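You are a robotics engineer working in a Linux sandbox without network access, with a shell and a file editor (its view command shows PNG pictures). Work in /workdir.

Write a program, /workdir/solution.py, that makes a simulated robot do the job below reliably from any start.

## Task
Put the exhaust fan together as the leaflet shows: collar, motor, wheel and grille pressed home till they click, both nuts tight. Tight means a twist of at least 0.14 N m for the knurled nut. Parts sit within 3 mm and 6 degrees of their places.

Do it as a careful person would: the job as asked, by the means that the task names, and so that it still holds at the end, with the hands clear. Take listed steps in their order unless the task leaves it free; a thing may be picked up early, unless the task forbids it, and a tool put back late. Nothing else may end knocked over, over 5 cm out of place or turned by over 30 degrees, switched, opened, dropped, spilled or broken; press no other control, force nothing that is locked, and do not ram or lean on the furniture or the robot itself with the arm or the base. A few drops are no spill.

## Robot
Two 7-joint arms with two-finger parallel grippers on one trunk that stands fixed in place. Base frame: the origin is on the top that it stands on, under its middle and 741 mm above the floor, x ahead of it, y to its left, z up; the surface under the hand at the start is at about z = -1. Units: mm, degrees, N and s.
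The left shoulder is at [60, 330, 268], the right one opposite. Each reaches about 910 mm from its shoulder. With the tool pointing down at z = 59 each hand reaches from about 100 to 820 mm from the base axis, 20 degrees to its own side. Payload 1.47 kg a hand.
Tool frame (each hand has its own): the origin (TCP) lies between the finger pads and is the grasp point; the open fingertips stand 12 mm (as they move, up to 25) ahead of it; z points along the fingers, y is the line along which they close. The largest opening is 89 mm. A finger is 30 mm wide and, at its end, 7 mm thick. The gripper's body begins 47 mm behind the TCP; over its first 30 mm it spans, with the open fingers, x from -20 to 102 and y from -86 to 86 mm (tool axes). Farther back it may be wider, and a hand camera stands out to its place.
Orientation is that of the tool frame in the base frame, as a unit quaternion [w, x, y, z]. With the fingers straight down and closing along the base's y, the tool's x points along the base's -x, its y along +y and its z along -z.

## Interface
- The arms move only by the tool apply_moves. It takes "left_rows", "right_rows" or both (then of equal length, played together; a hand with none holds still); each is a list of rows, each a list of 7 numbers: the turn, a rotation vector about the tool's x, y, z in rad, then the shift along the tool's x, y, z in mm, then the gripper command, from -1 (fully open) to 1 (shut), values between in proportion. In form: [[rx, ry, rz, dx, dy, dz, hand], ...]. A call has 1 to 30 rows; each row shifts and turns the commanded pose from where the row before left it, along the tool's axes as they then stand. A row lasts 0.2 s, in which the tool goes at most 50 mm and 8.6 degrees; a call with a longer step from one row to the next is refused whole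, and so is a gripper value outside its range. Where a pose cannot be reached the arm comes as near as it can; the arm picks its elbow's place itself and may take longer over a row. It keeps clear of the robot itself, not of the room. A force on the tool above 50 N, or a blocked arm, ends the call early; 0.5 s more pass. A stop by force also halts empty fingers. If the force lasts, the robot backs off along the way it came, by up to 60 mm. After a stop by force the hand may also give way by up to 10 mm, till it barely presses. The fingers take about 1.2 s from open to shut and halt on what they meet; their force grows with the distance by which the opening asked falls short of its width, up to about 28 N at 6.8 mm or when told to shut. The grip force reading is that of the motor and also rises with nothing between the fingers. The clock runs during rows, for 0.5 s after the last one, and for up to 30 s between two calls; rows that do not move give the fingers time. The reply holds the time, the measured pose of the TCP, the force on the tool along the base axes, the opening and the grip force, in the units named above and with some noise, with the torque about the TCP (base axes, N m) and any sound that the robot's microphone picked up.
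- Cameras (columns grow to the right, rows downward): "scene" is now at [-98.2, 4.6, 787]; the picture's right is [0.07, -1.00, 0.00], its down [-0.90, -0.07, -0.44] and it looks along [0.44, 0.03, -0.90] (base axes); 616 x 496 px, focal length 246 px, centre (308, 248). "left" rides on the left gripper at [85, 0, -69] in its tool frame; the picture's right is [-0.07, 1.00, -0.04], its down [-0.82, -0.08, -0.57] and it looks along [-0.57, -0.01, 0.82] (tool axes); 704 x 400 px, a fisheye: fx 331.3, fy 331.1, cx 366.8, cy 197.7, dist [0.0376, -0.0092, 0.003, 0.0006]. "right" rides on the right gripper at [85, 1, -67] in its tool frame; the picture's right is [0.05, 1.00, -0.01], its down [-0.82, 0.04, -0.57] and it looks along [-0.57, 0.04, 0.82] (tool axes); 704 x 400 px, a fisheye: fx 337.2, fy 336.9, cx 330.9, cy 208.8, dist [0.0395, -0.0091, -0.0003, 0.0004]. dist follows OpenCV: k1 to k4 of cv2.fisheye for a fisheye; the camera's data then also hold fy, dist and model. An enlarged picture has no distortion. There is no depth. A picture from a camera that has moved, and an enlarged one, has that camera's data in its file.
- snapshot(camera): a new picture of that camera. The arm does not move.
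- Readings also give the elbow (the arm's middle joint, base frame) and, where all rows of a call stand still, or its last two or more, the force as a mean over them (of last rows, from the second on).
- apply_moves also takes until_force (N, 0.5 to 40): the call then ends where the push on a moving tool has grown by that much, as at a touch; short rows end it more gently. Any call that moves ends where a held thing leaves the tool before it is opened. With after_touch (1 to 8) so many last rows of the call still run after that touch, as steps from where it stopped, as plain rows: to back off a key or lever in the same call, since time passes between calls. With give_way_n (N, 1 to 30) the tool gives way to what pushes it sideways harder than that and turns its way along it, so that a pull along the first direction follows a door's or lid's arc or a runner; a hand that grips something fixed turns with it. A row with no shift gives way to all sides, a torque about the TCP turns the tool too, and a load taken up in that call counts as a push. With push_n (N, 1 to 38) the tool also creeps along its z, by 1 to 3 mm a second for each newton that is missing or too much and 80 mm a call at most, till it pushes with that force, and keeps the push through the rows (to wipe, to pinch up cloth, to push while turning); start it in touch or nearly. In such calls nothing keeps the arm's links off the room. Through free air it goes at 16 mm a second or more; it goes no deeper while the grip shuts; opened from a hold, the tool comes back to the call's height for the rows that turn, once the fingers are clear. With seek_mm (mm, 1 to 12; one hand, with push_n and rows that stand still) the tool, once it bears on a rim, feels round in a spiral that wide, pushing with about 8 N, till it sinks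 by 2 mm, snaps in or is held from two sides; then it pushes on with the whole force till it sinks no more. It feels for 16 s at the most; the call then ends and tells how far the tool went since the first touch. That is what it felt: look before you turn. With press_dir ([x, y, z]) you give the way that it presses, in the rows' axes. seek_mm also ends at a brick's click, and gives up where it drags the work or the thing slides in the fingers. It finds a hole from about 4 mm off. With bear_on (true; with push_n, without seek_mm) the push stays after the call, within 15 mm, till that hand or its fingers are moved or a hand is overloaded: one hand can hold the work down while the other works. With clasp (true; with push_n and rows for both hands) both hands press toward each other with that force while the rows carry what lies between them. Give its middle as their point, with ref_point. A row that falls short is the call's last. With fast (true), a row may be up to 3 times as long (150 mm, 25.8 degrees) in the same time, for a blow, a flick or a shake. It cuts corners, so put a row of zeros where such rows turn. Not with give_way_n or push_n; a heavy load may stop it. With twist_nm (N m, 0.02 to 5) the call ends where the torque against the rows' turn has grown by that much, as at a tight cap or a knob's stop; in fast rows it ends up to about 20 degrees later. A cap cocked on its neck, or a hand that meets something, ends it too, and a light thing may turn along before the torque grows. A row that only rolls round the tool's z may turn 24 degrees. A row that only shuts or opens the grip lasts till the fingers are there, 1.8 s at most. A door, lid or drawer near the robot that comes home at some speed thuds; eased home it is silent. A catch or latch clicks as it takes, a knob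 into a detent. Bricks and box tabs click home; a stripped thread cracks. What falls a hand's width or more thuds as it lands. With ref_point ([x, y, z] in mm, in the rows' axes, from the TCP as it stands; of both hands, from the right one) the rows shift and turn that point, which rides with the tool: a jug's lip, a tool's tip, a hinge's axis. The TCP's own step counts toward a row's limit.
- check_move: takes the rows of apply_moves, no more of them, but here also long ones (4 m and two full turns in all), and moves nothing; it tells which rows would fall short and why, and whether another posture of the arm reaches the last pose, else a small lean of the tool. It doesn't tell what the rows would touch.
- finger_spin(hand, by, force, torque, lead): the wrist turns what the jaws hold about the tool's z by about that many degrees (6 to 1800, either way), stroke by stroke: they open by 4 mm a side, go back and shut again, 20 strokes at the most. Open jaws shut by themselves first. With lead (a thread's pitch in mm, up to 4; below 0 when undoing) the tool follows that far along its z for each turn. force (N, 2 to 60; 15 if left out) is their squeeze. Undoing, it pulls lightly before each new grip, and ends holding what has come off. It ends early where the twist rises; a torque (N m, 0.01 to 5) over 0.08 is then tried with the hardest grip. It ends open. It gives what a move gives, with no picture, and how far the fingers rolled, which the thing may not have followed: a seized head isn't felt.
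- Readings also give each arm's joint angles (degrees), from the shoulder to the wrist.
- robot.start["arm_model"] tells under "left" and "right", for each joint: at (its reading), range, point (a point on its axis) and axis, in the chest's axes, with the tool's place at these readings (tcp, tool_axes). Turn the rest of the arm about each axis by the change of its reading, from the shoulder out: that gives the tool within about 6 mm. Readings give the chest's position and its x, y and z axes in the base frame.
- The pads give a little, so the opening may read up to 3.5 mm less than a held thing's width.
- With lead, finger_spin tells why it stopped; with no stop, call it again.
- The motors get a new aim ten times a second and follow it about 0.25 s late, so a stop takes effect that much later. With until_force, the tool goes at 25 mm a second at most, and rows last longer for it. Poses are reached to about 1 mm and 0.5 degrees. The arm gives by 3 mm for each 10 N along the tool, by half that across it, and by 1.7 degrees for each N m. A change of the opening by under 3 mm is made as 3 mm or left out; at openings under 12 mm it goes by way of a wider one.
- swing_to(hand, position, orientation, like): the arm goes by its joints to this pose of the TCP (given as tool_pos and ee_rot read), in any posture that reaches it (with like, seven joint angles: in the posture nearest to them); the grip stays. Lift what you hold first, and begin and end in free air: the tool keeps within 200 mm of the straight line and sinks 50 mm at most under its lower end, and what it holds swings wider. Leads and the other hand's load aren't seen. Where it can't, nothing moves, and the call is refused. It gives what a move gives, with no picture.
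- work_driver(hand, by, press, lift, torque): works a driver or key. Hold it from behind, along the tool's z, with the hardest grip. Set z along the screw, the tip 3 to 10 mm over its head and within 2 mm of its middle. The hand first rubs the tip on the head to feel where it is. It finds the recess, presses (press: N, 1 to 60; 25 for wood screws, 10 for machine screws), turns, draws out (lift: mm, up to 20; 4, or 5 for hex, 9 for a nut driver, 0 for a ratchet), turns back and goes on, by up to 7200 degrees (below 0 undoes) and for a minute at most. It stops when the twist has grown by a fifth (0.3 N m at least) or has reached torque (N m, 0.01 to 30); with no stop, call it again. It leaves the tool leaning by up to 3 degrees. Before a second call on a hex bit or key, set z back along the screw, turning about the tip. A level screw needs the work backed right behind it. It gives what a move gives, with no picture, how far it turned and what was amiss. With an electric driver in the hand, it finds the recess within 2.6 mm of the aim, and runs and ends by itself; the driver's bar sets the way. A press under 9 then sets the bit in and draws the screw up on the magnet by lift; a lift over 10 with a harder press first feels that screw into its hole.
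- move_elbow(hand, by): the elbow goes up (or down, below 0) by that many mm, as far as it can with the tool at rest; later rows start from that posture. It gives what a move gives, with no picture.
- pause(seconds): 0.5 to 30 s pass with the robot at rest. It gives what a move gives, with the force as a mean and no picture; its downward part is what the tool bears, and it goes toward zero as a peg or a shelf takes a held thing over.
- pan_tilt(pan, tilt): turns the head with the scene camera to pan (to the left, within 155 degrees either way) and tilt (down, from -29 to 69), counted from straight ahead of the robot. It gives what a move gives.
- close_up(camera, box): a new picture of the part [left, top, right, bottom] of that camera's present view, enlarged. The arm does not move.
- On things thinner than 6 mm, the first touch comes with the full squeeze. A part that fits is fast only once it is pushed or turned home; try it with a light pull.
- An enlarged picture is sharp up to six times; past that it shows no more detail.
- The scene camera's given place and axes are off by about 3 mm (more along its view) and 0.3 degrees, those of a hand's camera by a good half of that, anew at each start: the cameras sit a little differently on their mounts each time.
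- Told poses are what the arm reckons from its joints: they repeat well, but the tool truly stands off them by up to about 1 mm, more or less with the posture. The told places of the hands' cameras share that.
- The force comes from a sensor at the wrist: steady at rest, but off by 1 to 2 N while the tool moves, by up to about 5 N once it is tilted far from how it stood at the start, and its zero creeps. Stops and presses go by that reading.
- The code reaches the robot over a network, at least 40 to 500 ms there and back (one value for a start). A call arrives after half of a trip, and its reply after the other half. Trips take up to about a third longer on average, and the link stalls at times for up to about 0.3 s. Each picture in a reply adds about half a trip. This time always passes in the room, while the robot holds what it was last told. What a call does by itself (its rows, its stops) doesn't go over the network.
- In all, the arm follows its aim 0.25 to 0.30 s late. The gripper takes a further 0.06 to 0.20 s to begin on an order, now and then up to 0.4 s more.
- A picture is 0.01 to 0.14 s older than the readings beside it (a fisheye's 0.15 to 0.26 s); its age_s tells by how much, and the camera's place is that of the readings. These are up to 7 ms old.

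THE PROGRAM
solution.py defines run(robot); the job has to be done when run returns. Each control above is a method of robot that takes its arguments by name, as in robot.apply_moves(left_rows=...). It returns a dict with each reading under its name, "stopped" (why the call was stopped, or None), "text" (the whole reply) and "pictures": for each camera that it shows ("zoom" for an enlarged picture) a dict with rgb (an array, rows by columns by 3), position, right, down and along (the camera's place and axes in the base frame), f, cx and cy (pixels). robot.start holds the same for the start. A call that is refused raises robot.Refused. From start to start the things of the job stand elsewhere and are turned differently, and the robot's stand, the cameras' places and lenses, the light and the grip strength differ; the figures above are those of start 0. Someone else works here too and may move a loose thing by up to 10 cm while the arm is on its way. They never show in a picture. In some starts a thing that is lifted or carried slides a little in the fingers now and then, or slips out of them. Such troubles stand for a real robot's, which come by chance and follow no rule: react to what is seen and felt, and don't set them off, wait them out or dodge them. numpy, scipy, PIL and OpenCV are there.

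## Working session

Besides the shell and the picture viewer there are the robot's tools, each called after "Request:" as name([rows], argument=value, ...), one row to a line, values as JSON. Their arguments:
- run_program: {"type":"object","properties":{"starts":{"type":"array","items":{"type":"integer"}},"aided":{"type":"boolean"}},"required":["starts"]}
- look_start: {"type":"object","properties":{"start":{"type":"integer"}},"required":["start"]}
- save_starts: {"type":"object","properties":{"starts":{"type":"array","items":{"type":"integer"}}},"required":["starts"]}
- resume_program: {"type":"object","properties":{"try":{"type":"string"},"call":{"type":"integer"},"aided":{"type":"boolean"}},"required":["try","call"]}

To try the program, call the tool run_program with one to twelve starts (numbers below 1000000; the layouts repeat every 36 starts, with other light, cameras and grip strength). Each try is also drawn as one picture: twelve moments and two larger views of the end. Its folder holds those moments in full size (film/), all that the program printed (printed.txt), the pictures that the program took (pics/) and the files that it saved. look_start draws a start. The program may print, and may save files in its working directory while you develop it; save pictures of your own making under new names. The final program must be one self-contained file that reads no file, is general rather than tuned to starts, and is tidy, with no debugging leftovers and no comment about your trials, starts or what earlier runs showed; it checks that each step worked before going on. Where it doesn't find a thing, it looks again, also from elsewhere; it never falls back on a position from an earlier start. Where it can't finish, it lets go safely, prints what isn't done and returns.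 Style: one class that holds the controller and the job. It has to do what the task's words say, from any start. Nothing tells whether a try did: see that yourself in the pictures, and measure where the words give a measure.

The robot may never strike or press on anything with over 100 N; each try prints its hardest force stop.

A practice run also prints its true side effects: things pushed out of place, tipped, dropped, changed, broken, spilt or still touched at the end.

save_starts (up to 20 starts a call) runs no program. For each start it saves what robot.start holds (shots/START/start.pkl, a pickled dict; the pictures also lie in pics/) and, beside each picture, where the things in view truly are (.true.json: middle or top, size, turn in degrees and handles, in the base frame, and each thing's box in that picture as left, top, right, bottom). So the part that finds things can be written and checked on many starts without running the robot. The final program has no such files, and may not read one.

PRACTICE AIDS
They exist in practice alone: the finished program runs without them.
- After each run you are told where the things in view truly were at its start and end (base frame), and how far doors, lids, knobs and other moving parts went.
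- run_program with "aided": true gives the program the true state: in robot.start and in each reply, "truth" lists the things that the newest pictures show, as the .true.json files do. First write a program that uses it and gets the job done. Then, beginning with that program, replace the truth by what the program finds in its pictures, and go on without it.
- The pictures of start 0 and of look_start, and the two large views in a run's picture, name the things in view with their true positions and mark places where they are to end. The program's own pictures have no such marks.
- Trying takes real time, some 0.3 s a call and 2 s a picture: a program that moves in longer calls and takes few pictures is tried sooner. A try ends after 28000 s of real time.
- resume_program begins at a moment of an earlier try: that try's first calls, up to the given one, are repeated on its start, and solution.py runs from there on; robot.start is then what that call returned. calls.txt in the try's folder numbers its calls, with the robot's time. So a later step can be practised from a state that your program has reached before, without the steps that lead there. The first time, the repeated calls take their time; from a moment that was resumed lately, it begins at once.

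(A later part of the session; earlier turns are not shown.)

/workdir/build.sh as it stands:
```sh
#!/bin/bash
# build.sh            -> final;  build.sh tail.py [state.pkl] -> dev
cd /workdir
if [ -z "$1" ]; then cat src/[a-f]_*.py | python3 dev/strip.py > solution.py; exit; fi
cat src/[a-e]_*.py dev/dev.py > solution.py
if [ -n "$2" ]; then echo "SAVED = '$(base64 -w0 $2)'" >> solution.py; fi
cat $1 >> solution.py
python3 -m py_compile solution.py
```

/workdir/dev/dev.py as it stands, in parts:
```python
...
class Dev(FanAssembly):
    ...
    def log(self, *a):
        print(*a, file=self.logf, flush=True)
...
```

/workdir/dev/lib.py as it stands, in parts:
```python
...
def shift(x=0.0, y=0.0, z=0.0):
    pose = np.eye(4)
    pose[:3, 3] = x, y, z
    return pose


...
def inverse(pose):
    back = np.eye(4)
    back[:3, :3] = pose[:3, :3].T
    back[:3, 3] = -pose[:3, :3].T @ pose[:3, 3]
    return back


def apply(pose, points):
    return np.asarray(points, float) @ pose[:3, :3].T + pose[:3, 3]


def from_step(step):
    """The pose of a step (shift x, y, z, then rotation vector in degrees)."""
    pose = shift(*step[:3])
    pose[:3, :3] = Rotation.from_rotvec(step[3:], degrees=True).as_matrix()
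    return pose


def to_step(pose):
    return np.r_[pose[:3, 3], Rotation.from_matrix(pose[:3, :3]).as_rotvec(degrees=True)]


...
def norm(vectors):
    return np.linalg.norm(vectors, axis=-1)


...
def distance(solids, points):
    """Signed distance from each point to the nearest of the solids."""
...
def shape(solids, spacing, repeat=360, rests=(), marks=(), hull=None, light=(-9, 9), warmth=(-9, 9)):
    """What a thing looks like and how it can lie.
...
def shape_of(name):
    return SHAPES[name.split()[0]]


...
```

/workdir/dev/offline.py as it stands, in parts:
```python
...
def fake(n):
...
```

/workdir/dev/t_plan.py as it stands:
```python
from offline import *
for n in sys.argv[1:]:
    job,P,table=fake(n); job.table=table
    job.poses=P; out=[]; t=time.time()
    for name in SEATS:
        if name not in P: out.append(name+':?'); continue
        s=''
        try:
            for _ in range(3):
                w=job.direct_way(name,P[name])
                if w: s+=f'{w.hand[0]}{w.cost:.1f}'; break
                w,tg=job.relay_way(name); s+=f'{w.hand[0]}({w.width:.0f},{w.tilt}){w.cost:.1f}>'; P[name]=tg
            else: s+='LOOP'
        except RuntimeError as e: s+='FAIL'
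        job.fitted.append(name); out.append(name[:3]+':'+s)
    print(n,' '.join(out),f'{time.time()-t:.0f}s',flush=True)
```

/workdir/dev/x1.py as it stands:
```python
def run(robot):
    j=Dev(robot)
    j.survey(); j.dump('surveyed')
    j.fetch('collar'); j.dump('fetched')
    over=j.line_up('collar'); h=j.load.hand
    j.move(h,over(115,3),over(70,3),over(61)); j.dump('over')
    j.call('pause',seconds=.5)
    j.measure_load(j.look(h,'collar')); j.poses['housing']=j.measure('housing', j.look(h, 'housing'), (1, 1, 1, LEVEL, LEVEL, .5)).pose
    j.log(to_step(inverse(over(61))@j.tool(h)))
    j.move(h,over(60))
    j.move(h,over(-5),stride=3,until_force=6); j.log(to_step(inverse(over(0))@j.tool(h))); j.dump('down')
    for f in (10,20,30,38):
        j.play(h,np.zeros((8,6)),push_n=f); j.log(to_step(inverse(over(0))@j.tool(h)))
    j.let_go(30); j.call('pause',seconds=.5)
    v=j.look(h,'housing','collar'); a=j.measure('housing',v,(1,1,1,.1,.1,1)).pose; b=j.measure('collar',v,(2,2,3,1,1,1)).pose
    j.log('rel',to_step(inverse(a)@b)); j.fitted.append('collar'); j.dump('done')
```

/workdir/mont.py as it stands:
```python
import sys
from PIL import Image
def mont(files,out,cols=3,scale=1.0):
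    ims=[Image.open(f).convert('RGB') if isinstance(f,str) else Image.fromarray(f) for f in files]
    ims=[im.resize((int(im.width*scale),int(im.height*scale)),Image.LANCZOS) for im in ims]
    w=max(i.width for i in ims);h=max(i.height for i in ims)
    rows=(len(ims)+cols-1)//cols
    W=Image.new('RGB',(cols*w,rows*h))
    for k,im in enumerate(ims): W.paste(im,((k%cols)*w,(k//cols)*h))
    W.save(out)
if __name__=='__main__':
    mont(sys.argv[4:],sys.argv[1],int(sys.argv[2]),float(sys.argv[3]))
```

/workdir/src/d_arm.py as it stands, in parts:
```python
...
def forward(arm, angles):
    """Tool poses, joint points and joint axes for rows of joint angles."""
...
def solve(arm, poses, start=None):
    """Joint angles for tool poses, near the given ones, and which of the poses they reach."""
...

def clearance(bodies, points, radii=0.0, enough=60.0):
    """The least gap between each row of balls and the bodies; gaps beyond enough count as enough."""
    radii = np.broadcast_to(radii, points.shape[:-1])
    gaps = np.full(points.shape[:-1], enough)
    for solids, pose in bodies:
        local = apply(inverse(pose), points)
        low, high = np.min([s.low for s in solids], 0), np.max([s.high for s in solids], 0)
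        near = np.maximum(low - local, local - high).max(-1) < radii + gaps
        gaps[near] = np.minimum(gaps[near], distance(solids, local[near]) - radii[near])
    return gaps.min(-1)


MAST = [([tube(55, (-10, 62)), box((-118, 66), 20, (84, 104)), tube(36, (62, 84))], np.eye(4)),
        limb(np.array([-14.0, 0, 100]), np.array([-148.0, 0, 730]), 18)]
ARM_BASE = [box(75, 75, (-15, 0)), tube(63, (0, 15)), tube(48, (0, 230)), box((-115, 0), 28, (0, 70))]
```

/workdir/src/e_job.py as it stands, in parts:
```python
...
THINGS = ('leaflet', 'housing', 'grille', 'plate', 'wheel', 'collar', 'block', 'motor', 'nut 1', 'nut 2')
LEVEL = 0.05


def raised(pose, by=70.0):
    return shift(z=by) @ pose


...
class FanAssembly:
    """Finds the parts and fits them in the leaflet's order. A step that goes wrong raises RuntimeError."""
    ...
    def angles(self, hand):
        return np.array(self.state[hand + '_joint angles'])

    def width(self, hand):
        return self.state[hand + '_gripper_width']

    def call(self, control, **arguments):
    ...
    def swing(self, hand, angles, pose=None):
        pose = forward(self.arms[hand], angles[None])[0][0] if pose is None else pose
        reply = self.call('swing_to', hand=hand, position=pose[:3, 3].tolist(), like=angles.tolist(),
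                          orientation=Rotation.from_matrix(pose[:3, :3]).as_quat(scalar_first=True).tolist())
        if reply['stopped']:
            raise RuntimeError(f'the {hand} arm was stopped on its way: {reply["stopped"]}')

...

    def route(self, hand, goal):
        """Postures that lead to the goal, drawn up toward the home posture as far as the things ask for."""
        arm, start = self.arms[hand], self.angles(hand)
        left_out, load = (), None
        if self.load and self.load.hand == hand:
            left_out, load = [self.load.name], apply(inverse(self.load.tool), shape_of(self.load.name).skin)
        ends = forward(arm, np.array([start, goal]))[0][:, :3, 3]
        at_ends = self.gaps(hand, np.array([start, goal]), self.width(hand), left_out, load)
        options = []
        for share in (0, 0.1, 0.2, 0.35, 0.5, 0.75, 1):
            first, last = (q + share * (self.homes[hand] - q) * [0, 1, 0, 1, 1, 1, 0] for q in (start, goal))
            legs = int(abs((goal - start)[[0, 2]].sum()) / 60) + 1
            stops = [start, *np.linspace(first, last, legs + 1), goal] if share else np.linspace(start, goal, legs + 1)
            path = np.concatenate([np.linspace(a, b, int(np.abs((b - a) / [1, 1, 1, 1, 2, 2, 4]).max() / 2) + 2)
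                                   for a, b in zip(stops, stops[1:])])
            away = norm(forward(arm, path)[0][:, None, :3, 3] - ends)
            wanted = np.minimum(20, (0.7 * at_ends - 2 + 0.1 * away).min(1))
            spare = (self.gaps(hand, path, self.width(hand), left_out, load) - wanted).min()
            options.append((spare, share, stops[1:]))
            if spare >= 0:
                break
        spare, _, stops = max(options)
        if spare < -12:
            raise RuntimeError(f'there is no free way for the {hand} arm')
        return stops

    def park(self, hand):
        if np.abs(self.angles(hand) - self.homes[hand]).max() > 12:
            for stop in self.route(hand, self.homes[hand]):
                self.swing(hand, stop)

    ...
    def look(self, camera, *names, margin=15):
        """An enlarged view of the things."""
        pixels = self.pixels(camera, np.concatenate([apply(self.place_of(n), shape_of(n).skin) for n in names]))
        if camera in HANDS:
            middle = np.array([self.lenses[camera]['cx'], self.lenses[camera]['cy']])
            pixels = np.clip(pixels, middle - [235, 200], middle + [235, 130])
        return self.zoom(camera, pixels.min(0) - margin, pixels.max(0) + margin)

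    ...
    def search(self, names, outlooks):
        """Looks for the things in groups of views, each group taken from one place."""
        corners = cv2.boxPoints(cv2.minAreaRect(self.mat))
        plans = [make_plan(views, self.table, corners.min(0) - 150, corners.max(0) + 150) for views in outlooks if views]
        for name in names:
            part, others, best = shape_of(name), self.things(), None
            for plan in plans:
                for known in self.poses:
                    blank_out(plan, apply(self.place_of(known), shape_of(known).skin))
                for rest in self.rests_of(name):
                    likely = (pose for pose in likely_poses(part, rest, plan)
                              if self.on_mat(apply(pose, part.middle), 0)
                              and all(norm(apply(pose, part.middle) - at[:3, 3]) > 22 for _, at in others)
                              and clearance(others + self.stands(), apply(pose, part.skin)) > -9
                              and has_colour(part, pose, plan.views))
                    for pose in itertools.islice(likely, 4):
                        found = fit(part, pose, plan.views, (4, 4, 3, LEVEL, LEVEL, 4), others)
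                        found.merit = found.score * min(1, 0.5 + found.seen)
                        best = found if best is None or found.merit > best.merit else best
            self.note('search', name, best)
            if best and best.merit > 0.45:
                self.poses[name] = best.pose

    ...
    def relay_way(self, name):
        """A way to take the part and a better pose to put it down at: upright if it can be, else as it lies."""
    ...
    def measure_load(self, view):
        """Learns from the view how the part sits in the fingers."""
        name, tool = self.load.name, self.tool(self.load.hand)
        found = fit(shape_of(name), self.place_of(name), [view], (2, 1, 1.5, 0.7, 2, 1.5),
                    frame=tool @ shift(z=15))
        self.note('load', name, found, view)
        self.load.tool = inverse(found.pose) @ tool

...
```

```bash
cd /workdir; d=$(ls -d runs/* | tail -1); tail -n +11 $d/log.txt
```

```text
   search nut 1 0.93/1.00 [174.69 -86.25  -5.07] d  
   search nut 2 0.91/1.00 [ 398.23 -408.03   -5.12] d  
== state 13 surveyed
14 46.5 swing r [517.0,-197.4,403.4] q[-2,2,19,86,-1,92,58] dq19 w88.9/0.0  
15 48.6 swing r [382.8,87.1,216.3] q[50,12,2,104,-1,64,115] dq2 w88.9/0.1  
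   measure housing 0.82/1.00 [378.81  91.67  -0.23] d [-0.61 -5.41  4.1  -0.2   0.15  0.19] o001_housing.jpg
18 54.4 swing r [379.1,91.7,220.1] q[51,12,2,104,-1,64,1] dq2 w88.9/0.1  
   measure housing 0.77/1.00 [375.2   92.16  -0.43] d [ 1.61 -3.27 -0.21  0.16 -0.35 -0.03] o002_housing.jpg
21 59.3 swing r [374.8,91.9,219.4] q[50,11,3,105,0,64,-114] dq3 w88.9/0.1  
   measure housing 0.77/0.99 [376.15  88.91  -0.08] d [ 2.17  2.61  0.34  0.16  0.31 -0.06] o003_housing.jpg
   trim [ 1.96  1.15  0.59  0.21  0.04 -0.05] [ 376.84   90.86   -0.36    0.1     0.04 -123.92]
24 62.1 apply r [374.9,91.9,219.4] F[0.13,0.07,-0.27] T[-0.03,0.05,-0.01] w88.9/0.0  
```

```bash
cd /workdir && python3 - <<'EOF'
s=open('src/d_arm.py').read()
a=s.index("def clearance"); b=s.index("MAST =")
s=s[:a]+'''def clearance(bodies, points, radii=0.0, enough=60.0):
    """The least gap between each row of balls and the bodies; gaps beyond enough count as enough."""
    radii = np.broadcast_to(radii, points.shape[:-1])
    middles = points.mean(1)
    spans = (norm(points - middles[:, None]) + radii).max(1)
    least = np.full(len(points), enough)
    for solids, pose in bodies:
        back = inverse(pose)
        low, high = np.min([s.low for s in solids], 0), np.max([s.high for s in solids], 0)
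        local = apply(back, middles)
        rows = norm(local - np.clip(local, low, high)) < spans + least
        if rows.any():
            local = apply(back, points[rows])
            gaps = norm(local - np.clip(local, low, high)) - radii[rows]
            near = gaps <= np.maximum(least[rows, None], 0)
            gaps[near] = distance(solids, local[near]) - radii[rows][near]
            least[rows] = np.minimum(least[rows], gaps.min(1))
    return least


'''+s[b:]
open('src/d_arm.py','w').write(s)
s=open('src/e_job.py').read()
s=s.replace("apply(pose, part.skin)) > -9","apply(pose, part.skin)[None])[0] > -9")
a=s.index("    def route("); b=s.index("    def park(")
s=s[:a]+'''    def ways_out(self, hand, posture):
        """Postures over which the arm may leave this one: drawn toward home, tucked in, or with the tool raised."""
        arm, home = self.arms[hand], self.homes[hand]
        tool = forward(arm, posture[None])[0][0]
        lifted, reached = solve(arm, [shift(x, y, z) @ tool for z in (60, 150) for x, y in (
            (0, 0), (120, 0), (-120, 0), (0, 120), (0, -120))], posture)
        but_turns = np.array([0, 1, 0, 1, 1, 1, 0])
        pulls = (home - posture) * but_turns, (home - posture) * [1, 1, 1, 1, 1, 1, 0], (TUCKED - posture) * but_turns
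        return [posture, *lifted[reached], *(posture + share * pull for share in (0.25, 0.5, 1) for pull in pulls)]

    def route(self, hand, goal):
        """The postures of a short way to the goal that keeps clear of everything."""
        arm, start = self.arms[hand], self.angles(hand)
        left_out, load = (), None
        if self.load and self.load.hand == hand:
            left_out, load = [self.load.name], apply(inverse(self.load.tool), shape_of(self.load.name).skin)
        ends = np.array([start, goal])
        at_ends = self.gaps(hand, ends, self.width(hand), left_out, load)

        def length(a, b):
            return norm((b - a) * SWEEP)

        def free(a, b):
            path = np.linspace(a, b, int(length(a, b) / 15) + 2)
            wanted = np.minimum(18, (0.6 * at_ends - 2 + 0.05 * length(path[:, None], ends)).min(1))
            return all((self.gaps(hand, path[some], self.width(hand), left_out, load) > wanted[some]).all()
                       for some in (slice(0, None, 5), slice(None)))

        firsts = [q for q in self.ways_out(hand, start) if free(start, q)] if not free(start, goal) else None
        lasts = [q for q in self.ways_out(hand, goal) if free(q, goal)] if firsts else None
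        pairs = itertools.product(firsts, lasts) if firsts else [(start, goal)]
        for first, last in sorted(pairs, key=lambda p: length(start, p[0]) + length(*p) + length(p[1], goal)):
            if free(first, last):
                legs = int(abs((last - first)[[0, 2]].sum()) / 70) + 1
                stops = [start, *np.linspace(first, last, legs + 1), goal]
                return [b for a, b in zip(stops, stops[1:]) if length(a, b) > 1e-6]
        raise RuntimeError(f'there is no free way for the {hand} arm')

'''+s[b:]
s=s.replace("LEVEL = 0.05\n","LEVEL = 0.05\nTUCKED = np.array([0, -42, 0, 88, 0, 68, 0])\nSWEEP = np.array([8, 8, 8, 7, 4, 4, 2])\n")
open('src/e_job.py','w').write(s)
EOF
cd dev; cat > t1.py <<'EOF'
from offline import *
job,P,table=fake(0)
for q in ([0,-42,0,88,0,50,0],[0,-45,0,100,0,125,0],[0,-50,0,105,0,125,0],[0,-35,0,75,0,140,0],[0,-60,0,125,0,115,0]):
    T,p,_=forward(job.arms['right'],np.array([q],float)); print(q,T[0][:3,3]-[60,-330,0],T[0][:3,2],p[0][3])
EOF
python3 t1.py
```

```text
[0, -42, 0, 88, 0, 50, 0] [288.84   0.02 864.39] [ 0.99  0.   -0.1 ] [ -97.07 -329.98  520.86]
[0, -45, 0, 100, 0, 125, 0] [142.07  -0.01 525.5 ] [ 0.  0. -1.] [-110.09 -329.98  512.3 ]
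[0, -50, 0, 105, 0, 125, 0] [121.41  -0.01 509.75] [ 0. -0. -1.] [-130.74 -329.98  496.55]
[0, -35, 0, 75, 0, 140, 0] [111.76  -0.   603.56] [ 0.  0. -1.] [ -65.07 -329.98  538.1 ]
[0, -60, 0, 125, 0, 115, 0] [126.16  -0.02 428.22] [ 0. -0. -1.] [-167.55 -329.97  459.97]
```

```bash
cd /workdir && sed -i 's/^TUCKED = .*/TUCKED = np.array([0, -25, 0, 66, 0, 139, 0])/' src/e_job.py && ./build.sh dev/x1.py
```

```text
(no output)
```

Request:
run_program(starts=[0])

```text
start 0: the program crashed; ended at 77 s after 34 calls; force stops 0; side effects: xf collar is still touched; picture: runs/012_start0/film.png
truly, at the start (base frame, mm): fan housing middle [374.0, 87.0, 52.0], turned -124.0 degrees; damper flap middle [246.0, -347.0, 51.0], turned -80.0 degrees; inlet plate middle [421.0, -155.0, 10.0], turned -79.0 degrees; duct collar middle [82.0, 196.0, 33.0], turned -52.0 degrees; fan motor middle [159.0, -36.0, 27.0], turned 144.0 degrees; blower wheel middle [249.0, -250.0, 22.0], turned -179.0 degrees; knurled nut middle [177.0, -92.0, 7.0], turned -119.0 degrees; knurled nut middle [398.0, -411.0, 7.0], turned 68.0 degrees; fan grille middle [454.0, 447.0, 27.0], turned -93.0 degrees; slotted block middle [246.0, -348.0, 17.0], turned -80.0 degrees; leaflet middle [673.0, 35.0, 132.0], turned -86.0 degrees
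truly, at the end (base frame, mm): fan housing middle [374.0, 87.0, 52.0], turned -124.0 degrees; damper flap middle [246.0, -347.0, 51.0], turned -80.0 degrees; inlet plate middle [421.0, -155.0, 10.0], turned -79.0 degrees; duct collar middle [231.0, 158.0, 143.0], turned 40.0 degrees; fan motor middle [159.0, -36.0, 27.0], turned 144.0 degrees; blower wheel middle [249.0, -250.0, 22.0], turned -179.0 degrees; knurled nut middle [177.0, -92.0, 7.0], turned -119.0 degrees; knurled nut middle [398.0, -411.0, 7.0], turned 68.0 degrees; fan grille middle [454.0, 447.0, 27.0], turned -93.0 degrees
Traceback (most recent call last):
  File "solution.py", line 836, in call
    reply = getattr(self.robot, control)(**arguments)
Refused: it found no way there; nothing moved

The above exception was the direct cause of the following exception:

Traceback (most recent call last):
  File "solution.py", line 1300, in run
    j.fetch('collar'); j.dump('fetched')
    ~~~~~~~^^^^^^^^^^
  File "solution.py", line 1227, in fetch
    self.put_down(target)
    ~~~~~~~~~~~~~^^^^^^^^
  File "solution.py", line 1207, in put_down
    self.travel(hand, shift(z=40) @ pose @ self.load.tool, then=pose @ self.load.tool)
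    ~~~~~~~~~~~^^^^^^^^^^^^^^^^^^^^^^^^^^^^^^^^^^^^^^^^^^^^^^^^^^^^^^^^^^^^^^^^^^^^^^^
  File "solution.py", line 981, in travel
    self.swing(hand, stop)
    ~~~~~~~~~~^^^^^^^^^^^^
  File "solution.py", line 871, in swing
    reply = self.call('swing_to', hand=hand, position=pose[:3, 3].tolist(), like=angles.tolist(),
  File "solution.py", line 1270, in call
    r = super().call(control, **a)
  File "solution.py", line 838, in call
    raise RuntimeError(f'{control} was refused: {refusal}') from refusal
RuntimeError: swing_to was refused: it found no way there; nothing moved
```

```bash
cd /workdir; d=$(ls -d runs/* | tail -1); tail -n +21 $d/log.txt
```

```text
   trim [ 2.07  0.94  0.7   0.19  0.01 -0.03] [ 376.88   90.78   -0.58    0.09    0.03 -123.94]
24 60.7 apply r [375.3,92.0,219.3] F[0.27,-0.09,-0.34] T[0.01,0.05,-0.01] w88.9/0.0  
25 63.3 swing r [238.3,153.8,144.7] q[53,10,4,127,64,47,-120] dq5 w88.9/0.0  
26 64.7 swing r [118.3,154.1,85.0] q[70,11,3,137,88,34,-132] dq3 w88.9/0.1  
   measure collar 0.89/1.00 [ 51.66 235.22  -0.56] d [ 2.79  2.71 -4.53  0.06  0.04  0.05] o004_collar.jpg
29 68.4 apply r [102.6,169.4,71.3] F[-0.8,0.2,2.0] T[-0.2,-0.2,-0.06] w88.9/0.1  
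30 71.2 apply r [82.6,194.3,37.4] F[-0.7,-0.3,2.0] T[-0.16,-0.19,-0.08] w88.9/0.0 {'until_force': 8} 
31 72.8 apply r [82.9,194.3,37.8] F[-0.76,-0.34,2.34] T[-0.19,-0.21,-0.08] w78.0/26.8  
32 75.0 apply r [113.0,155.6,87.9] F[-0.7,0.1,0.8] T[-0.17,-0.16,-0.06] w78.0/27.0  
33 77.0 swing r [232.0,155.5,147.5] q[52,10,5,128,64,47,-118] dq1 w78.0/27.3  
   RAISED in swing_to swing_to was refused: it found no way there; nothing moved
```

```bash
cd /workdir/dev; cat >> offline.py <<'EOF'
def restore(f):
    job=FanAssembly.__new__(FanAssembly); job.__dict__.update(pickle.load(open(f,'rb'))); return job
def setq(job,h,q,w=None):
    q=np.array(q,float); job.state[h+'_joint angles']=q; T=forward(job.arms[h],q[None])[0][0]
    job.state[h+'_tool_pos']=T[:3,3]; job.state[h+'_ee_rot']=Rotation.from_matrix(T[:3,:3]).as_quat(scalar_first=True)
    if w: job.state[h+'_gripper_width']=w
EOF
cat > t1.py <<'EOF'
from offline import *
job=restore('/workdir/runs/012_start0/state_013_surveyed.pkl')
t=time.time(); w,tg=job.relay_way('collar'); print(time.time()-t,to_step(tg)); job.load=w; setq(job,'right',[70,11,3,137,88,34,-132],78)
arm=job.arms['right']; g=solve(arm,[shift(z=40)@tg@w.tool],solve(arm,[tg@w.tool])[0])[0][0]
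t=time.time(); r=job.route('right',g); print(time.time()-t)
for a,b in zip([job.angles('right')]+r,r):
    print(b.round()); print(forward(arm,np.linspace(a,b,7))[0][:,:3,3].round().tolist())
EOF
python3 t1.py
```

```text
2.46391224861145 [123.   149.44  -5.     0.     0.   -60.  ]
0.6439275741577148
[  54.   11.    2.  127.   65.   47. -120.]
[[128.0, 155.0, 86.0], [147.0, 161.0, 97.0], [166.0, 164.0, 108.0], [186.0, 165.0, 118.0], [206.0, 164.0, 128.0], [227.0, 161.0, 137.0], [248.0, 155.0, 146.0]]
[ 72.  -5.  -1. 146.  81.  33.  61.]
[[248.0, 155.0, 146.0], [229.0, 153.0, 148.0], [210.0, 149.0, 149.0], [192.0, 143.0, 150.0], [174.0, 136.0, 149.0], [158.0, 126.0, 148.0], [143.0, 116.0, 146.0]]
[ 72.   5.  -1. 145.  95.  33.  45.]
[[143.0, 116.0, 146.0], [142.0, 116.0, 136.0], [142.0, 117.0, 127.0], [142.0, 117.0, 117.0], [142.0, 117.0, 107.0], [142.0, 116.0, 96.0], [143.0, 116.0, 86.0]]
```

```bash
cd /workdir; tail -3 runs/012_start0/calls.txt; cat > dev/x2.py <<'EOF'
def run(robot):
    j=Dev(robot); h='right'; arm=j.arms[h]
    def sw(tag,T,like):
        q=solve(arm,[T],np.array(like,float))[0][0]
        try: j.swing(h,q,T); print(tag,'ok',j.angles(h)); return True
        except RuntimeError as e: print(tag,e)
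    q=[72,-5,-1,146,81,33,61]; T=forward(arm,np.array([q],float))[0][0]
    for q7 in (-75,-30,15,61):
        q[6]=q7; sw(q7,forward(arm,np.array([q],float))[0][0],q)
    for dz in (100,50,20,0,-30,-60,-80,-90): sw(('dz',dz),shift(z=dz)@T,q)
    sw('up',shift(z=120)@T,q)
EOF
./build.sh dev/x2.py runs/012_start0/state_013_surveyed.pkl
```

```text
31 72.8 s apply_moves
32 75.0 s apply_moves
33 77.0 s swing_to
```

Request:
resume_program(try="012_start0", call=33)

```text
start 0: the program ran to its end; ended at 97 s after 14 calls; force stops 1, the hardest at 70 N; side effects: none; picture: runs/013_start0/film.png
truly, at the start (base frame, mm): fan housing middle [374.0, 87.0, 52.0], turned -124.0 degrees; damper flap middle [246.0, -347.0, 51.0], turned -80.0 degrees; inlet plate middle [421.0, -155.0, 10.0], turned -79.0 degrees; duct collar middle [82.0, 196.0, 33.0], turned -52.0 degrees; fan motor middle [159.0, -36.0, 27.0], turned 144.0 degrees; blower wheel middle [249.0, -250.0, 22.0], turned -179.0 degrees; knurled nut middle [177.0, -92.0, 7.0], turned -119.0 degrees; knurled nut middle [398.0, -411.0, 7.0], turned 68.0 degrees; fan grille middle [454.0, 447.0, 27.0], turned -93.0 degrees; slotted block middle [246.0, -348.0, 17.0], turned -80.0 degrees; leaflet middle [673.0, 35.0, 132.0], turned -86.0 degrees
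truly, at the end (base frame, mm): fan housing middle [375.0, 87.0, 52.0], turned -124.0 degrees; damper flap middle [246.0, -347.0, 51.0], turned -80.0 degrees; inlet plate middle [421.0, -155.0, 10.0], turned -79.0 degrees; duct collar middle [181.0, 55.0, 33.0], turned 133.0 degrees; fan motor middle [159.0, -36.0, 27.0], turned 144.0 degrees; blower wheel middle [249.0, -250.0, 22.0], turned -179.0 degrees; knurled nut middle [177.0, -92.0, 7.0], turned -119.0 degrees; knurled nut middle [398.0, -411.0, 7.0], turned 68.0 degrees; fan grille middle [454.0, 447.0, 27.0], turned -93.0 degrees
-75 ok [ 70.1  -5.1   1.  146.1  81.3  33.1 -75. ]
-30 ok [ 68.7  -4.9   2.3 146.   81.4  33.1 -30.3]
15 ok [ 67.6  -5.1   3.5 146.1  81.4  33.1  15. ]
61 ok [ 66.1  -5.    4.7 146.   81.7  33.7  60.4]
('dz', 100) the right arm was stopped on its way: stopped (right hand): the held thing left the tool; the commanded pose is now the measured one
('dz', 50) ok [ 68.8 -12.3   1.5 145.8  70.6  35.5  73.3]
('dz', 20) ok [ 69.3  -8.1   1.6 146.2  77.2  33.7  65.8]
('dz', 0) ok [ 69.4  -5.    1.7 146.   81.6  33.   60.7]
('dz', -30) ok [ 69.3  -0.1   2.  145.5  88.4  32.4  52.7]
('dz', -60) ok [ 69.1   5.1   2.4 144.2  94.2  31.9  45.8]
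('dz', -80) ok [ 70.7   6.3   3.7 143.2  92.2  26.2  48.7]
('dz', -90) the right arm was stopped on its way: stopped (right hand): the force on the tool passed its limit at 70 N (the readings are from after the stop); the commanded pose is now the measured one
up ok [ 68.3 -20.1   0.2 142.8  57.5  41.3  88.2]
```

```bash
cd /workdir; cat runs/013_start0/log.txt | cut -c1-150; ls runs/013_start0/film; python3 - <<'EOF'
import glob
from PIL import Image
import numpy as np
from mont import mont
fs=sorted(glob.glob('runs/013_start0/film/*'))
mont([np.array(Image.open(f).convert('RGB').crop((220,140,400,290))) for f in fs[:8]],'v/a.png',4,2.3)
EOF
```

```text
15 80.1 swing r [139.7,118.5,147.5] q[70,-5,1,146,81,33,-75] dq2 w78.0/27.7  
16 81.9 swing r [140.2,118.8,146.6] q[69,-5,2,146,81,33,-30] dq3 w78.0/26.4  
17 83.8 swing r [139.6,118.6,147.3] q[68,-5,4,146,81,33,15] dq4 w78.0/26.7  
18 85.7 swing r [140.5,118.6,147.0] q[66,-5,5,146,82,34,60] dq6 w78.0/27.2  
19 87.3 swing r [140.1,119.0,243.2] q[68,-18,2,144,62,39,83] dq3 w44.1/1.8  heard: thud stopped (right hand): the held thing left the tool; the comman
20 88.4 swing r [140.1,119.0,197.0] q[69,-12,2,146,71,36,73] dq3 w0.0/17.4  
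21 89.6 swing r [139.9,118.6,166.7] q[69,-8,2,146,77,34,66] dq3 w0.0/17.6  
22 90.7 swing r [140.2,118.8,147.1] q[69,-5,2,146,82,33,61] dq3 w0.0/17.6  
23 91.8 swing r [140.3,118.1,117.0] q[69,0,2,146,88,32,53] dq3 w0.0/17.8  
24 92.9 swing r [140.8,119.2,88.1] q[69,5,2,144,94,32,46] dq3 w0.0/18.2  
25 94.0 swing r [142.4,120.4,79.1] q[71,6,4,143,92,26,49] dq8 w0.0/17.3  
26 95.2 swing r [142.9,120.1,74.0] q[71,7,4,143,92,26,50] dq12 w0.0/17.6  stops so far: 1, the hardest at 70 N stopped (right hand): the force on the 
27 96.9 swing r [140.7,118.0,266.8] q[68,-20,0,143,58,41,88] dq1 w0.0/17.4  stops so far: 1, the hardest at 70 N
00_0s.png
01_8s.png
02_13s.png
03_46s.png
04_53s.png
05_59s.png
06_71s.png
07_77s.png
08_84s.png
09_90s.png
10_95s.png
11_97s.png
```

View /workdir/v/a.png

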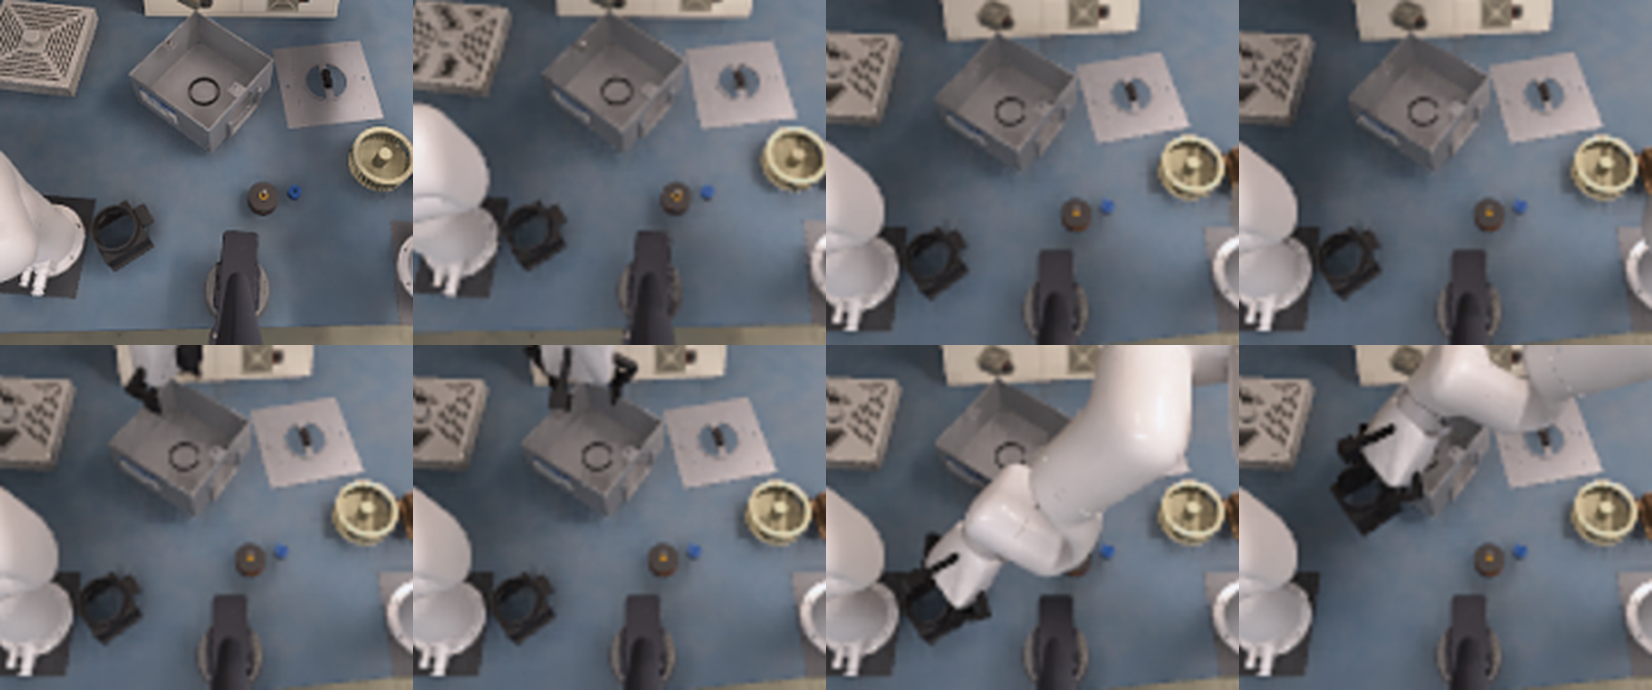

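```bash
cd /workdir; cat > dev/x2.py <<'EOF'
def run(robot):
    j=Dev(robot); h='right'; arm=j.arms[h]
    j.trims[h]=from_step(np.array([2.07,0.94,0.7,0.19,0.01,-0.03]))
    P=j.poses['collar'].copy(); P[:3,3]=[51.66,235.22,-0.56]
    T=forward(arm,np.array([[70,11,3,137,88,34,-132]],float))[0][0]; T[:3,3]=[82.9,194.3,37.8]
    j.load=SimpleNamespace(name='collar',hand=h,tool=inverse(P)@T)
    def sw(tag,T,like):
        q=solve(arm,[T],np.array(like,float))[0][0]
        try: j.swing(h,q,T)
        except RuntimeError as e: print(tag,e)
        j.call('pause',seconds=.5); j.measure_load(j.look(h,'collar'))
    j.measure_load(j.look(h,'collar'))
    q=[72,-5,-1,146,81,33,61]; T=forward(arm,np.array([q],float))[0][0]
    for q7 in (-30,61):
        q[6]=q7; sw(q7,forward(arm,np.array([q],float))[0][0],q)
    for i in range(3): j.call('pause',seconds=8); j.measure_load(j.look(h,'collar'))
    for dz in (100,0,100,0,100,0):
        sw(('dz',dz),shift(z=dz)@T,q)
        if j.width(h)<60: break
EOF
./build.sh dev/x2.py runs/012_start0/state_013_surveyed.pkl
```

```text
(no output)
```

Request:
resume_program(try="012_start0", call=33)

```text
start 0: the program ran to its end; ended at 119 s after 17 calls; force stops 0; side effects: none; picture: runs/014_start0/film.png
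truly, at the start (base frame, mm): fan housing middle [374.0, 87.0, 52.0], turned -124.0 degrees; damper flap middle [246.0, -347.0, 51.0], turned -80.0 degrees; inlet plate middle [421.0, -155.0, 10.0], turned -79.0 degrees; duct collar middle [82.0, 196.0, 33.0], turned -52.0 degrees; fan motor middle [159.0, -36.0, 27.0], turned 144.0 degrees; blower wheel middle [249.0, -250.0, 22.0], turned -179.0 degrees; knurled nut middle [177.0, -92.0, 7.0], turned -119.0 degrees; knurled nut middle [398.0, -411.0, 7.0], turned 68.0 degrees; fan grille middle [454.0, 447.0, 27.0], turned -93.0 degrees; slotted block middle [246.0, -348.0, 17.0], turned -80.0 degrees; leaflet middle [673.0, 35.0, 132.0], turned -86.0 degrees
truly, at the end (base frame, mm): fan housing middle [374.0, 87.0, 52.0], turned -124.0 degrees; damper flap middle [246.0, -347.0, 51.0], turned -80.0 degrees; inlet plate middle [421.0, -155.0, 10.0], turned -79.0 degrees; duct collar middle [28.0, 155.0, 33.0], turned 179.0 degrees; fan motor middle [159.0, -36.0, 27.0], turned 144.0 degrees; blower wheel middle [249.0, -250.0, 22.0], turned -179.0 degrees; knurled nut middle [177.0, -92.0, 7.0], turned -119.0 degrees; knurled nut middle [398.0, -411.0, 7.0], turned 68.0 degrees; fan grille middle [454.0, 447.0, 27.0], turned -93.0 degrees
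-30 the right arm was stopped on its way: stopped (right hand): the held thing left the tool; the commanded pose is now the measured one
```

```bash
cd /workdir && d=$(ls -d runs/* | tail -1); cat $d/log.txt | cut -c1-170
```

```text
   load collar 0.91/0.80 [200.55 196.42 108.85] d [-0.21 -0.84 -0.26 -0.92 -0.18  0.05] o001_collar.jpg
16 81.9 swing r [140.1,118.8,147.2] q[70,-5,0,146,81,33,-30] dq2 w42.3/0.9  stopped (right hand): the held thing left the tool; the commanded pose is now the measured one
   load collar 0.15/0.64 [128.83 163.09 103.41] d [ 3.62 -0.39 -1.07  0.17 -0.88 -0.3 ] o002_collar.jpg
19 86.3 swing r [140.7,119.0,147.0] q[68,-5,3,146,82,33,60] dq4 w0.0/17.5  
   load collar 0.23/0.64 [120.44 150.09  95.59] d [-1.67 -1.39  1.21  0.62  0.49  0.34] o003_collar.jpg
   load collar 0.24/0.64 [119.77 150.82  96.18] d [-0.97 -0.19  0.6   0.43  0.69  0.32] o004_collar.jpg
   load collar 0.24/0.64 [119.72 150.63  96.61] d [ 0.14 -0.12  0.44  0.43  0.14  0.58] o005_collar.jpg
   load collar 0.24/0.63 [119.28 150.87  97.07] d [-0.44 -0.24  0.47  0.23  0.56  0.38] o006_collar.jpg
28 117.3 swing r [139.6,118.1,247.4] q[68,-18,1,144,60,39,85] dq2 w0.0/17.4  
   load collar 0.18/0.63 [115.25 153.72 199.23] d [-5.11 -1.02  2.36  0.41  0.78 -0.41] o007_collar.jpg
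```

```bash
cd /workdir
python3 - <<'EOF'
s=open('src/e_job.py').read()
s=s.replace("legs = int(abs((last - first)[[0, 2]].sum()) / 70) + 1","legs = int(max(abs((last - first)[[0, 2]].sum()) / 70, np.abs(last - first).max() / 140)) + 1")
open('src/e_job.py','w').write(s)
EOF
./build.sh dev/x1.py; cd dev; python3 t_plan.py 4 5 6 25
```

```text
4 col:r(76,-30)2.5>r(78,-30)1.5>r0.2 fla:r(8,-30)0.3>l0.9 mot:r0.0 whe:l0.0 pla:l0.0 nut:l2.2 nut:l1.2 gri:l0.0 6s
5 col:l(78,-30)1.4>r2.5 fla:r(8,-30)0.3>r0.0 mot:r0.8 whe:l0.0 pla:r0.0 nut:l(23,-30)0.8>l0.0 nut:l2.2 gri:l0.0 8s
6 col:l(78,15)1.2>l(78,-30)1.4>l0.1 fla:r0.3 mot:l0.5 whe:r2.2 pla:r0.0 nut:r(23,-30)0.9>r0.3 nut:r0.0 gri:r0.0 11s
25 col:l(76,-30)2.6>l1.3 fla:r0.3 mot:l(8,-15)0.4>l0.0 whe:r(24,-15)0.1>r0.0 pla:r0.1 nut:r0.0 nut:l(23,45)2.2>r0.0 gri:r0.0 20s
```

Request:
run_program(starts=[25])

```text
start 25: the program ran to its end; ended at 141 s after 68 calls; force stops 0; side effects: new filter was pushed out of place; picture: runs/015_start25/film.png
truly, at the start (base frame, mm): fan housing middle [281.0, -48.0, 45.0], turned -87.0 degrees; damper flap middle [271.0, -465.0, 44.0], turned -96.0 degrees; inlet plate middle [479.0, -426.0, 3.0], turned -18.0 degrees; duct collar middle [393.0, -235.0, 26.0], turned 51.0 degrees; fan motor middle [94.0, -148.0, 20.0], turned 147.0 degrees; blower wheel middle [197.0, 214.0, 15.0], turned 2.0 degrees; knurled nut middle [477.0, -127.0, 0.0], turned 73.0 degrees; knurled nut middle [147.0, -279.0, 0.0], turned 58.0 degrees; fan grille middle [378.0, 254.0, 20.0], turned -98.0 degrees; slotted block middle [271.0, -466.0, 10.0], turned -96.0 degrees; leaflet middle [659.0, -53.0, 125.0], turned -87.0 degrees
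truly, at the end (base frame, mm): fan housing middle [281.0, -50.0, 45.0], turned -87.0 degrees; damper flap middle [271.0, -465.0, 44.0], turned -96.0 degrees; inlet plate middle [479.0, -426.0, 3.0], turned -18.0 degrees; duct collar middle [277.0, 83.0, 42.0], turned 93.0 degrees; fan motor middle [94.0, -148.0, 20.0], turned 147.0 degrees; blower wheel middle [197.0, 214.0, 15.0], turned 2.0 degrees; knurled nut middle [477.0, -127.0, 0.0], turned 73.0 degrees; knurled nut middle [147.0, -279.0, 0.0], turned 58.0 degrees; fan grille middle [378.0, 254.0, 20.0], turned -98.0 degrees; leaflet middle [659.0, -53.0, 125.0], turned -87.0 degrees
```

```bash
cd /workdir; d=$(ls -d runs/* | tail -1); tail -n +20 $d/log.txt | cut -c1-260
```

```text
   measure housing 0.75/0.97 [279.93 -46.44  -8.25] d [-3.63  0.15  0.16 -0.02  0.24 -0.07] o003_housing.jpg
   trim [ 0.14 -1.21 -0.74  0.15 -0.01 -0.08] [281.07 -44.61  -8.58  -0.22  -0.02  92.85]
24 62.3 apply l [280.0,-42.9,211.6] F[-0.11,-0.13,0.0] T[0.01,0.0,0.01] w88.8/0.1  
25 64.2 swing l [401.3,-217.1,125.4] q[49,36,1,87,36,56,81] dq1 w88.8/0.1  
   measure collar 0.83/1.00 [ 361.53 -275.4    -8.36] d [-3.52  5.95  1.48  0.35  0.02  0.01] o004_collar.jpg
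28 68.0 apply l [397.5,-228.6,100.0] F[-0.6,0.0,0.5] T[0.03,-0.11,0.04] w88.8/0.1  
29 70.8 apply l [384.2,-246.8,62.2] F[-0.5,-0.1,0.7] T[0.04,-0.11,0.04] w88.8/0.1 {'until_force': 8} 
30 72.8 apply l [384.3,-246.7,62.4] F[-0.67,-0.04,0.8] T[0.01,-0.08,0.01] w73.5/27.2  
31 75.2 apply l [406.7,-218.6,122.4] F[-0.8,-0.3,-0.5] T[0.05,-0.11,0.04] w73.5/27.2  
32 78.1 swing l [568.8,120.2,372.2] q[14,14,1,77,18,88,80] dq0 w73.5/27.2  
33 81.2 swing l [622.8,293.2,242.2] q[-12,32,3,75,31,93,-27] dq3 w73.5/27.5  
34 84.3 swing l [599.7,476.6,131.6] q[-36,50,3,73,45,97,-134] dq2 w73.5/27.2  the left wrist leant on something, up to 8 N
35 85.4 swing l [600.0,477.0,71.9] q[-36,55,3,72,44,93,-138] dq3 w73.5/26.7  the left wrist leant on something, up to 11 N
   load collar 0.78/0.97 [599.88 406.44  34.66] d [ 0.65 -0.2  -0.22  0.01 -0.13  0.12] o005_collar.jpg
38 88.7 apply l [603.8,473.2,44.5] F[2.1,-2.5,6.6] T[0.83,0.04,-0.16] w73.5/27.2  
39 89.6 apply l [603.0,473.0,43.7] F[-0.9,-0.4,3.2] T[0.38,0.04,0.13] w73.5/27.7 {'until_force': 3} stopped in row 1 (left hand): the force on the tool changed by as much as was asked; the commanded pose now lies on the row's line, as far along as the tool got
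40 91.0 apply l [603.0,473.3,43.8] F[0.01,1.51,1.03] T[0.02,-0.01,0.05] w88.8/0.1  
41 93.1 apply l [602.5,474.1,114.4] F[0.0,1.7,1.0] T[-0.01,-0.02,0.03] w88.8/0.1  
42 94.2 apply l [602.5,473.9,114.2] F[0.0,1.55,1.08] T[0.03,-0.03,0.05] w88.8/0.1  
43 95.8 swing l [602.0,473.4,174.5] q[-37,46,5,72,43,99,-131] dq1 w88.8/0.1  
44 99.1 swing l [602.2,440.1,182.2] q[-9,18,-2,102,-2,60,-11] dq2 w88.8/0.1  
   measure collar 0.62/1.00 [602.01 405.49  -6.99] d [  1.11   0.64 -11.85   0.62   1.64   2.28] o006_collar.jpg
47 103.4 apply l [602.7,447.0,143.2] F[-0.2,-0.1,0.1] T[0.02,-0.04,0.01] w30.0/0.1  
48 106.2 apply l [600.7,447.3,98.7] F[-0.3,-0.1,0.1] T[0.01,-0.04,0.01] w30.0/0.0 {'until_force': 8} 
49 108.1 apply l [600.7,447.3,98.9] F[-0.3,-0.2,0.18] T[0.08,-0.1,0.01] w9.3/27.6  
50 110.4 apply l [602.7,447.3,168.9] F[-0.2,-0.2,-0.8] T[0.04,-0.03,0.01] w8.7/27.9  
== state 50 fetched
51 112.7 swing l [271.5,93.5,214.0] q[46,-29,2,147,1,63,50] dq2 w8.7/28.1  
   load collar 0.79/0.92 [276.48  52.08 101.98] d [ 0.74 -0.87 -6.4  -0.5  -0.02  0.2 ] o007_collar.jpg
   measure housing 0.64/0.46 [281.91 -44.25  -8.28] d [ 0.32 -0.86  0.29  0.02 -0.03 -0.1 ] o008_housing.jpg
55 116.9 apply l [274.4,93.1,167.2] F[-0.1,-0.3,-0.7] T[0.06,-0.01,0.0] w8.7/28.4  
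== state 55 over
   load collar 0.76/0.92 [276.81  51.85  55.06] d [-0.02  0.37 -0.13  0.29  0.12  0.05] o009_collar.jpg
   measure housing 0.65/0.42 [281.75 -44.44  -8.65] d [-0.18  0.18 -0.37  0.01  0.    0.37] o010_housing.jpg
[ 1.1  -0.53 -0.41  0.04 -0.28  0.19]
59 120.5 apply l [273.1,92.1,166.0] F[-0.1,0.5,-0.9] T[0.08,-0.02,-0.01] w8.7/27.8  
60 125.9 apply l [273.8,92.1,103.7] F[-0.3,-0.1,0.4] T[0.06,0.02,0.0] w8.7/28.1 {'until_force': 6} stopped in row 23 (left hand): the force on the tool changed by as much as was asked; the commanded pose now lies on the row's line, as far along as the tool got
[ 0.34  0.33  2.29 -0.43 -0.06 -0.27]
== state 60 down
61 128.3 apply l [274.4,91.4,103.6] F[-1.22,3.35,8.87] T[0.14,0.18,-0.07] w9.3/27.8 {'push_n': 10} 
[ 0.91  1.06  2.38 -0.43 -0.06 -0.15]
62 130.8 apply l [274.6,91.2,103.5] F[-4.83,5.46,19.05] T[0.19,0.42,-0.16] w9.3/27.5 {'push_n': 20} 
[ 1.1   1.27  2.48 -0.43 -0.06 -0.15]
63 133.2 apply l [275.7,90.3,103.1] F[-6.55,7.72,28.55] T[0.22,0.22,-0.12] w9.3/28.3 {'push_n': 30} 
[ 2.15  2.23  2.88 -0.55  0.17 -0.04]
64 135.6 apply l [275.7,90.2,103.1] F[-9.24,10.59,36.72] T[0.31,0.26,-0.12] w9.3/27.6 {'push_n': 38} 
[ 2.14  2.33  2.88 -0.55  0.28 -0.04]
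65 137.5 apply l [275.7,90.2,103.0] F[-0.27,-0.04,0.25] T[0.01,-0.05,0.01] w30.3/0.0  
66 139.5 apply l [273.4,92.1,156.7] F[-0.3,-0.3,0.1] T[0.04,-0.05,0.01] w30.3/0.1  
   measure housing 0.68/0.40 [281.98 -46.64  -8.66] d [-2.21 -0.12 -0.01 -0.01 -0.03  0.15] o011_housing.jpg
   measure collar 0.75/0.73 [279.28  48.48  -8.28] d [ 0.62  0.11  0.53 -0.06 -0.45  0.09] o012_collar.jpg
rel [95.12 -2.73  0.49 -0.32  0.13 -0.02]
== state 68 done
```

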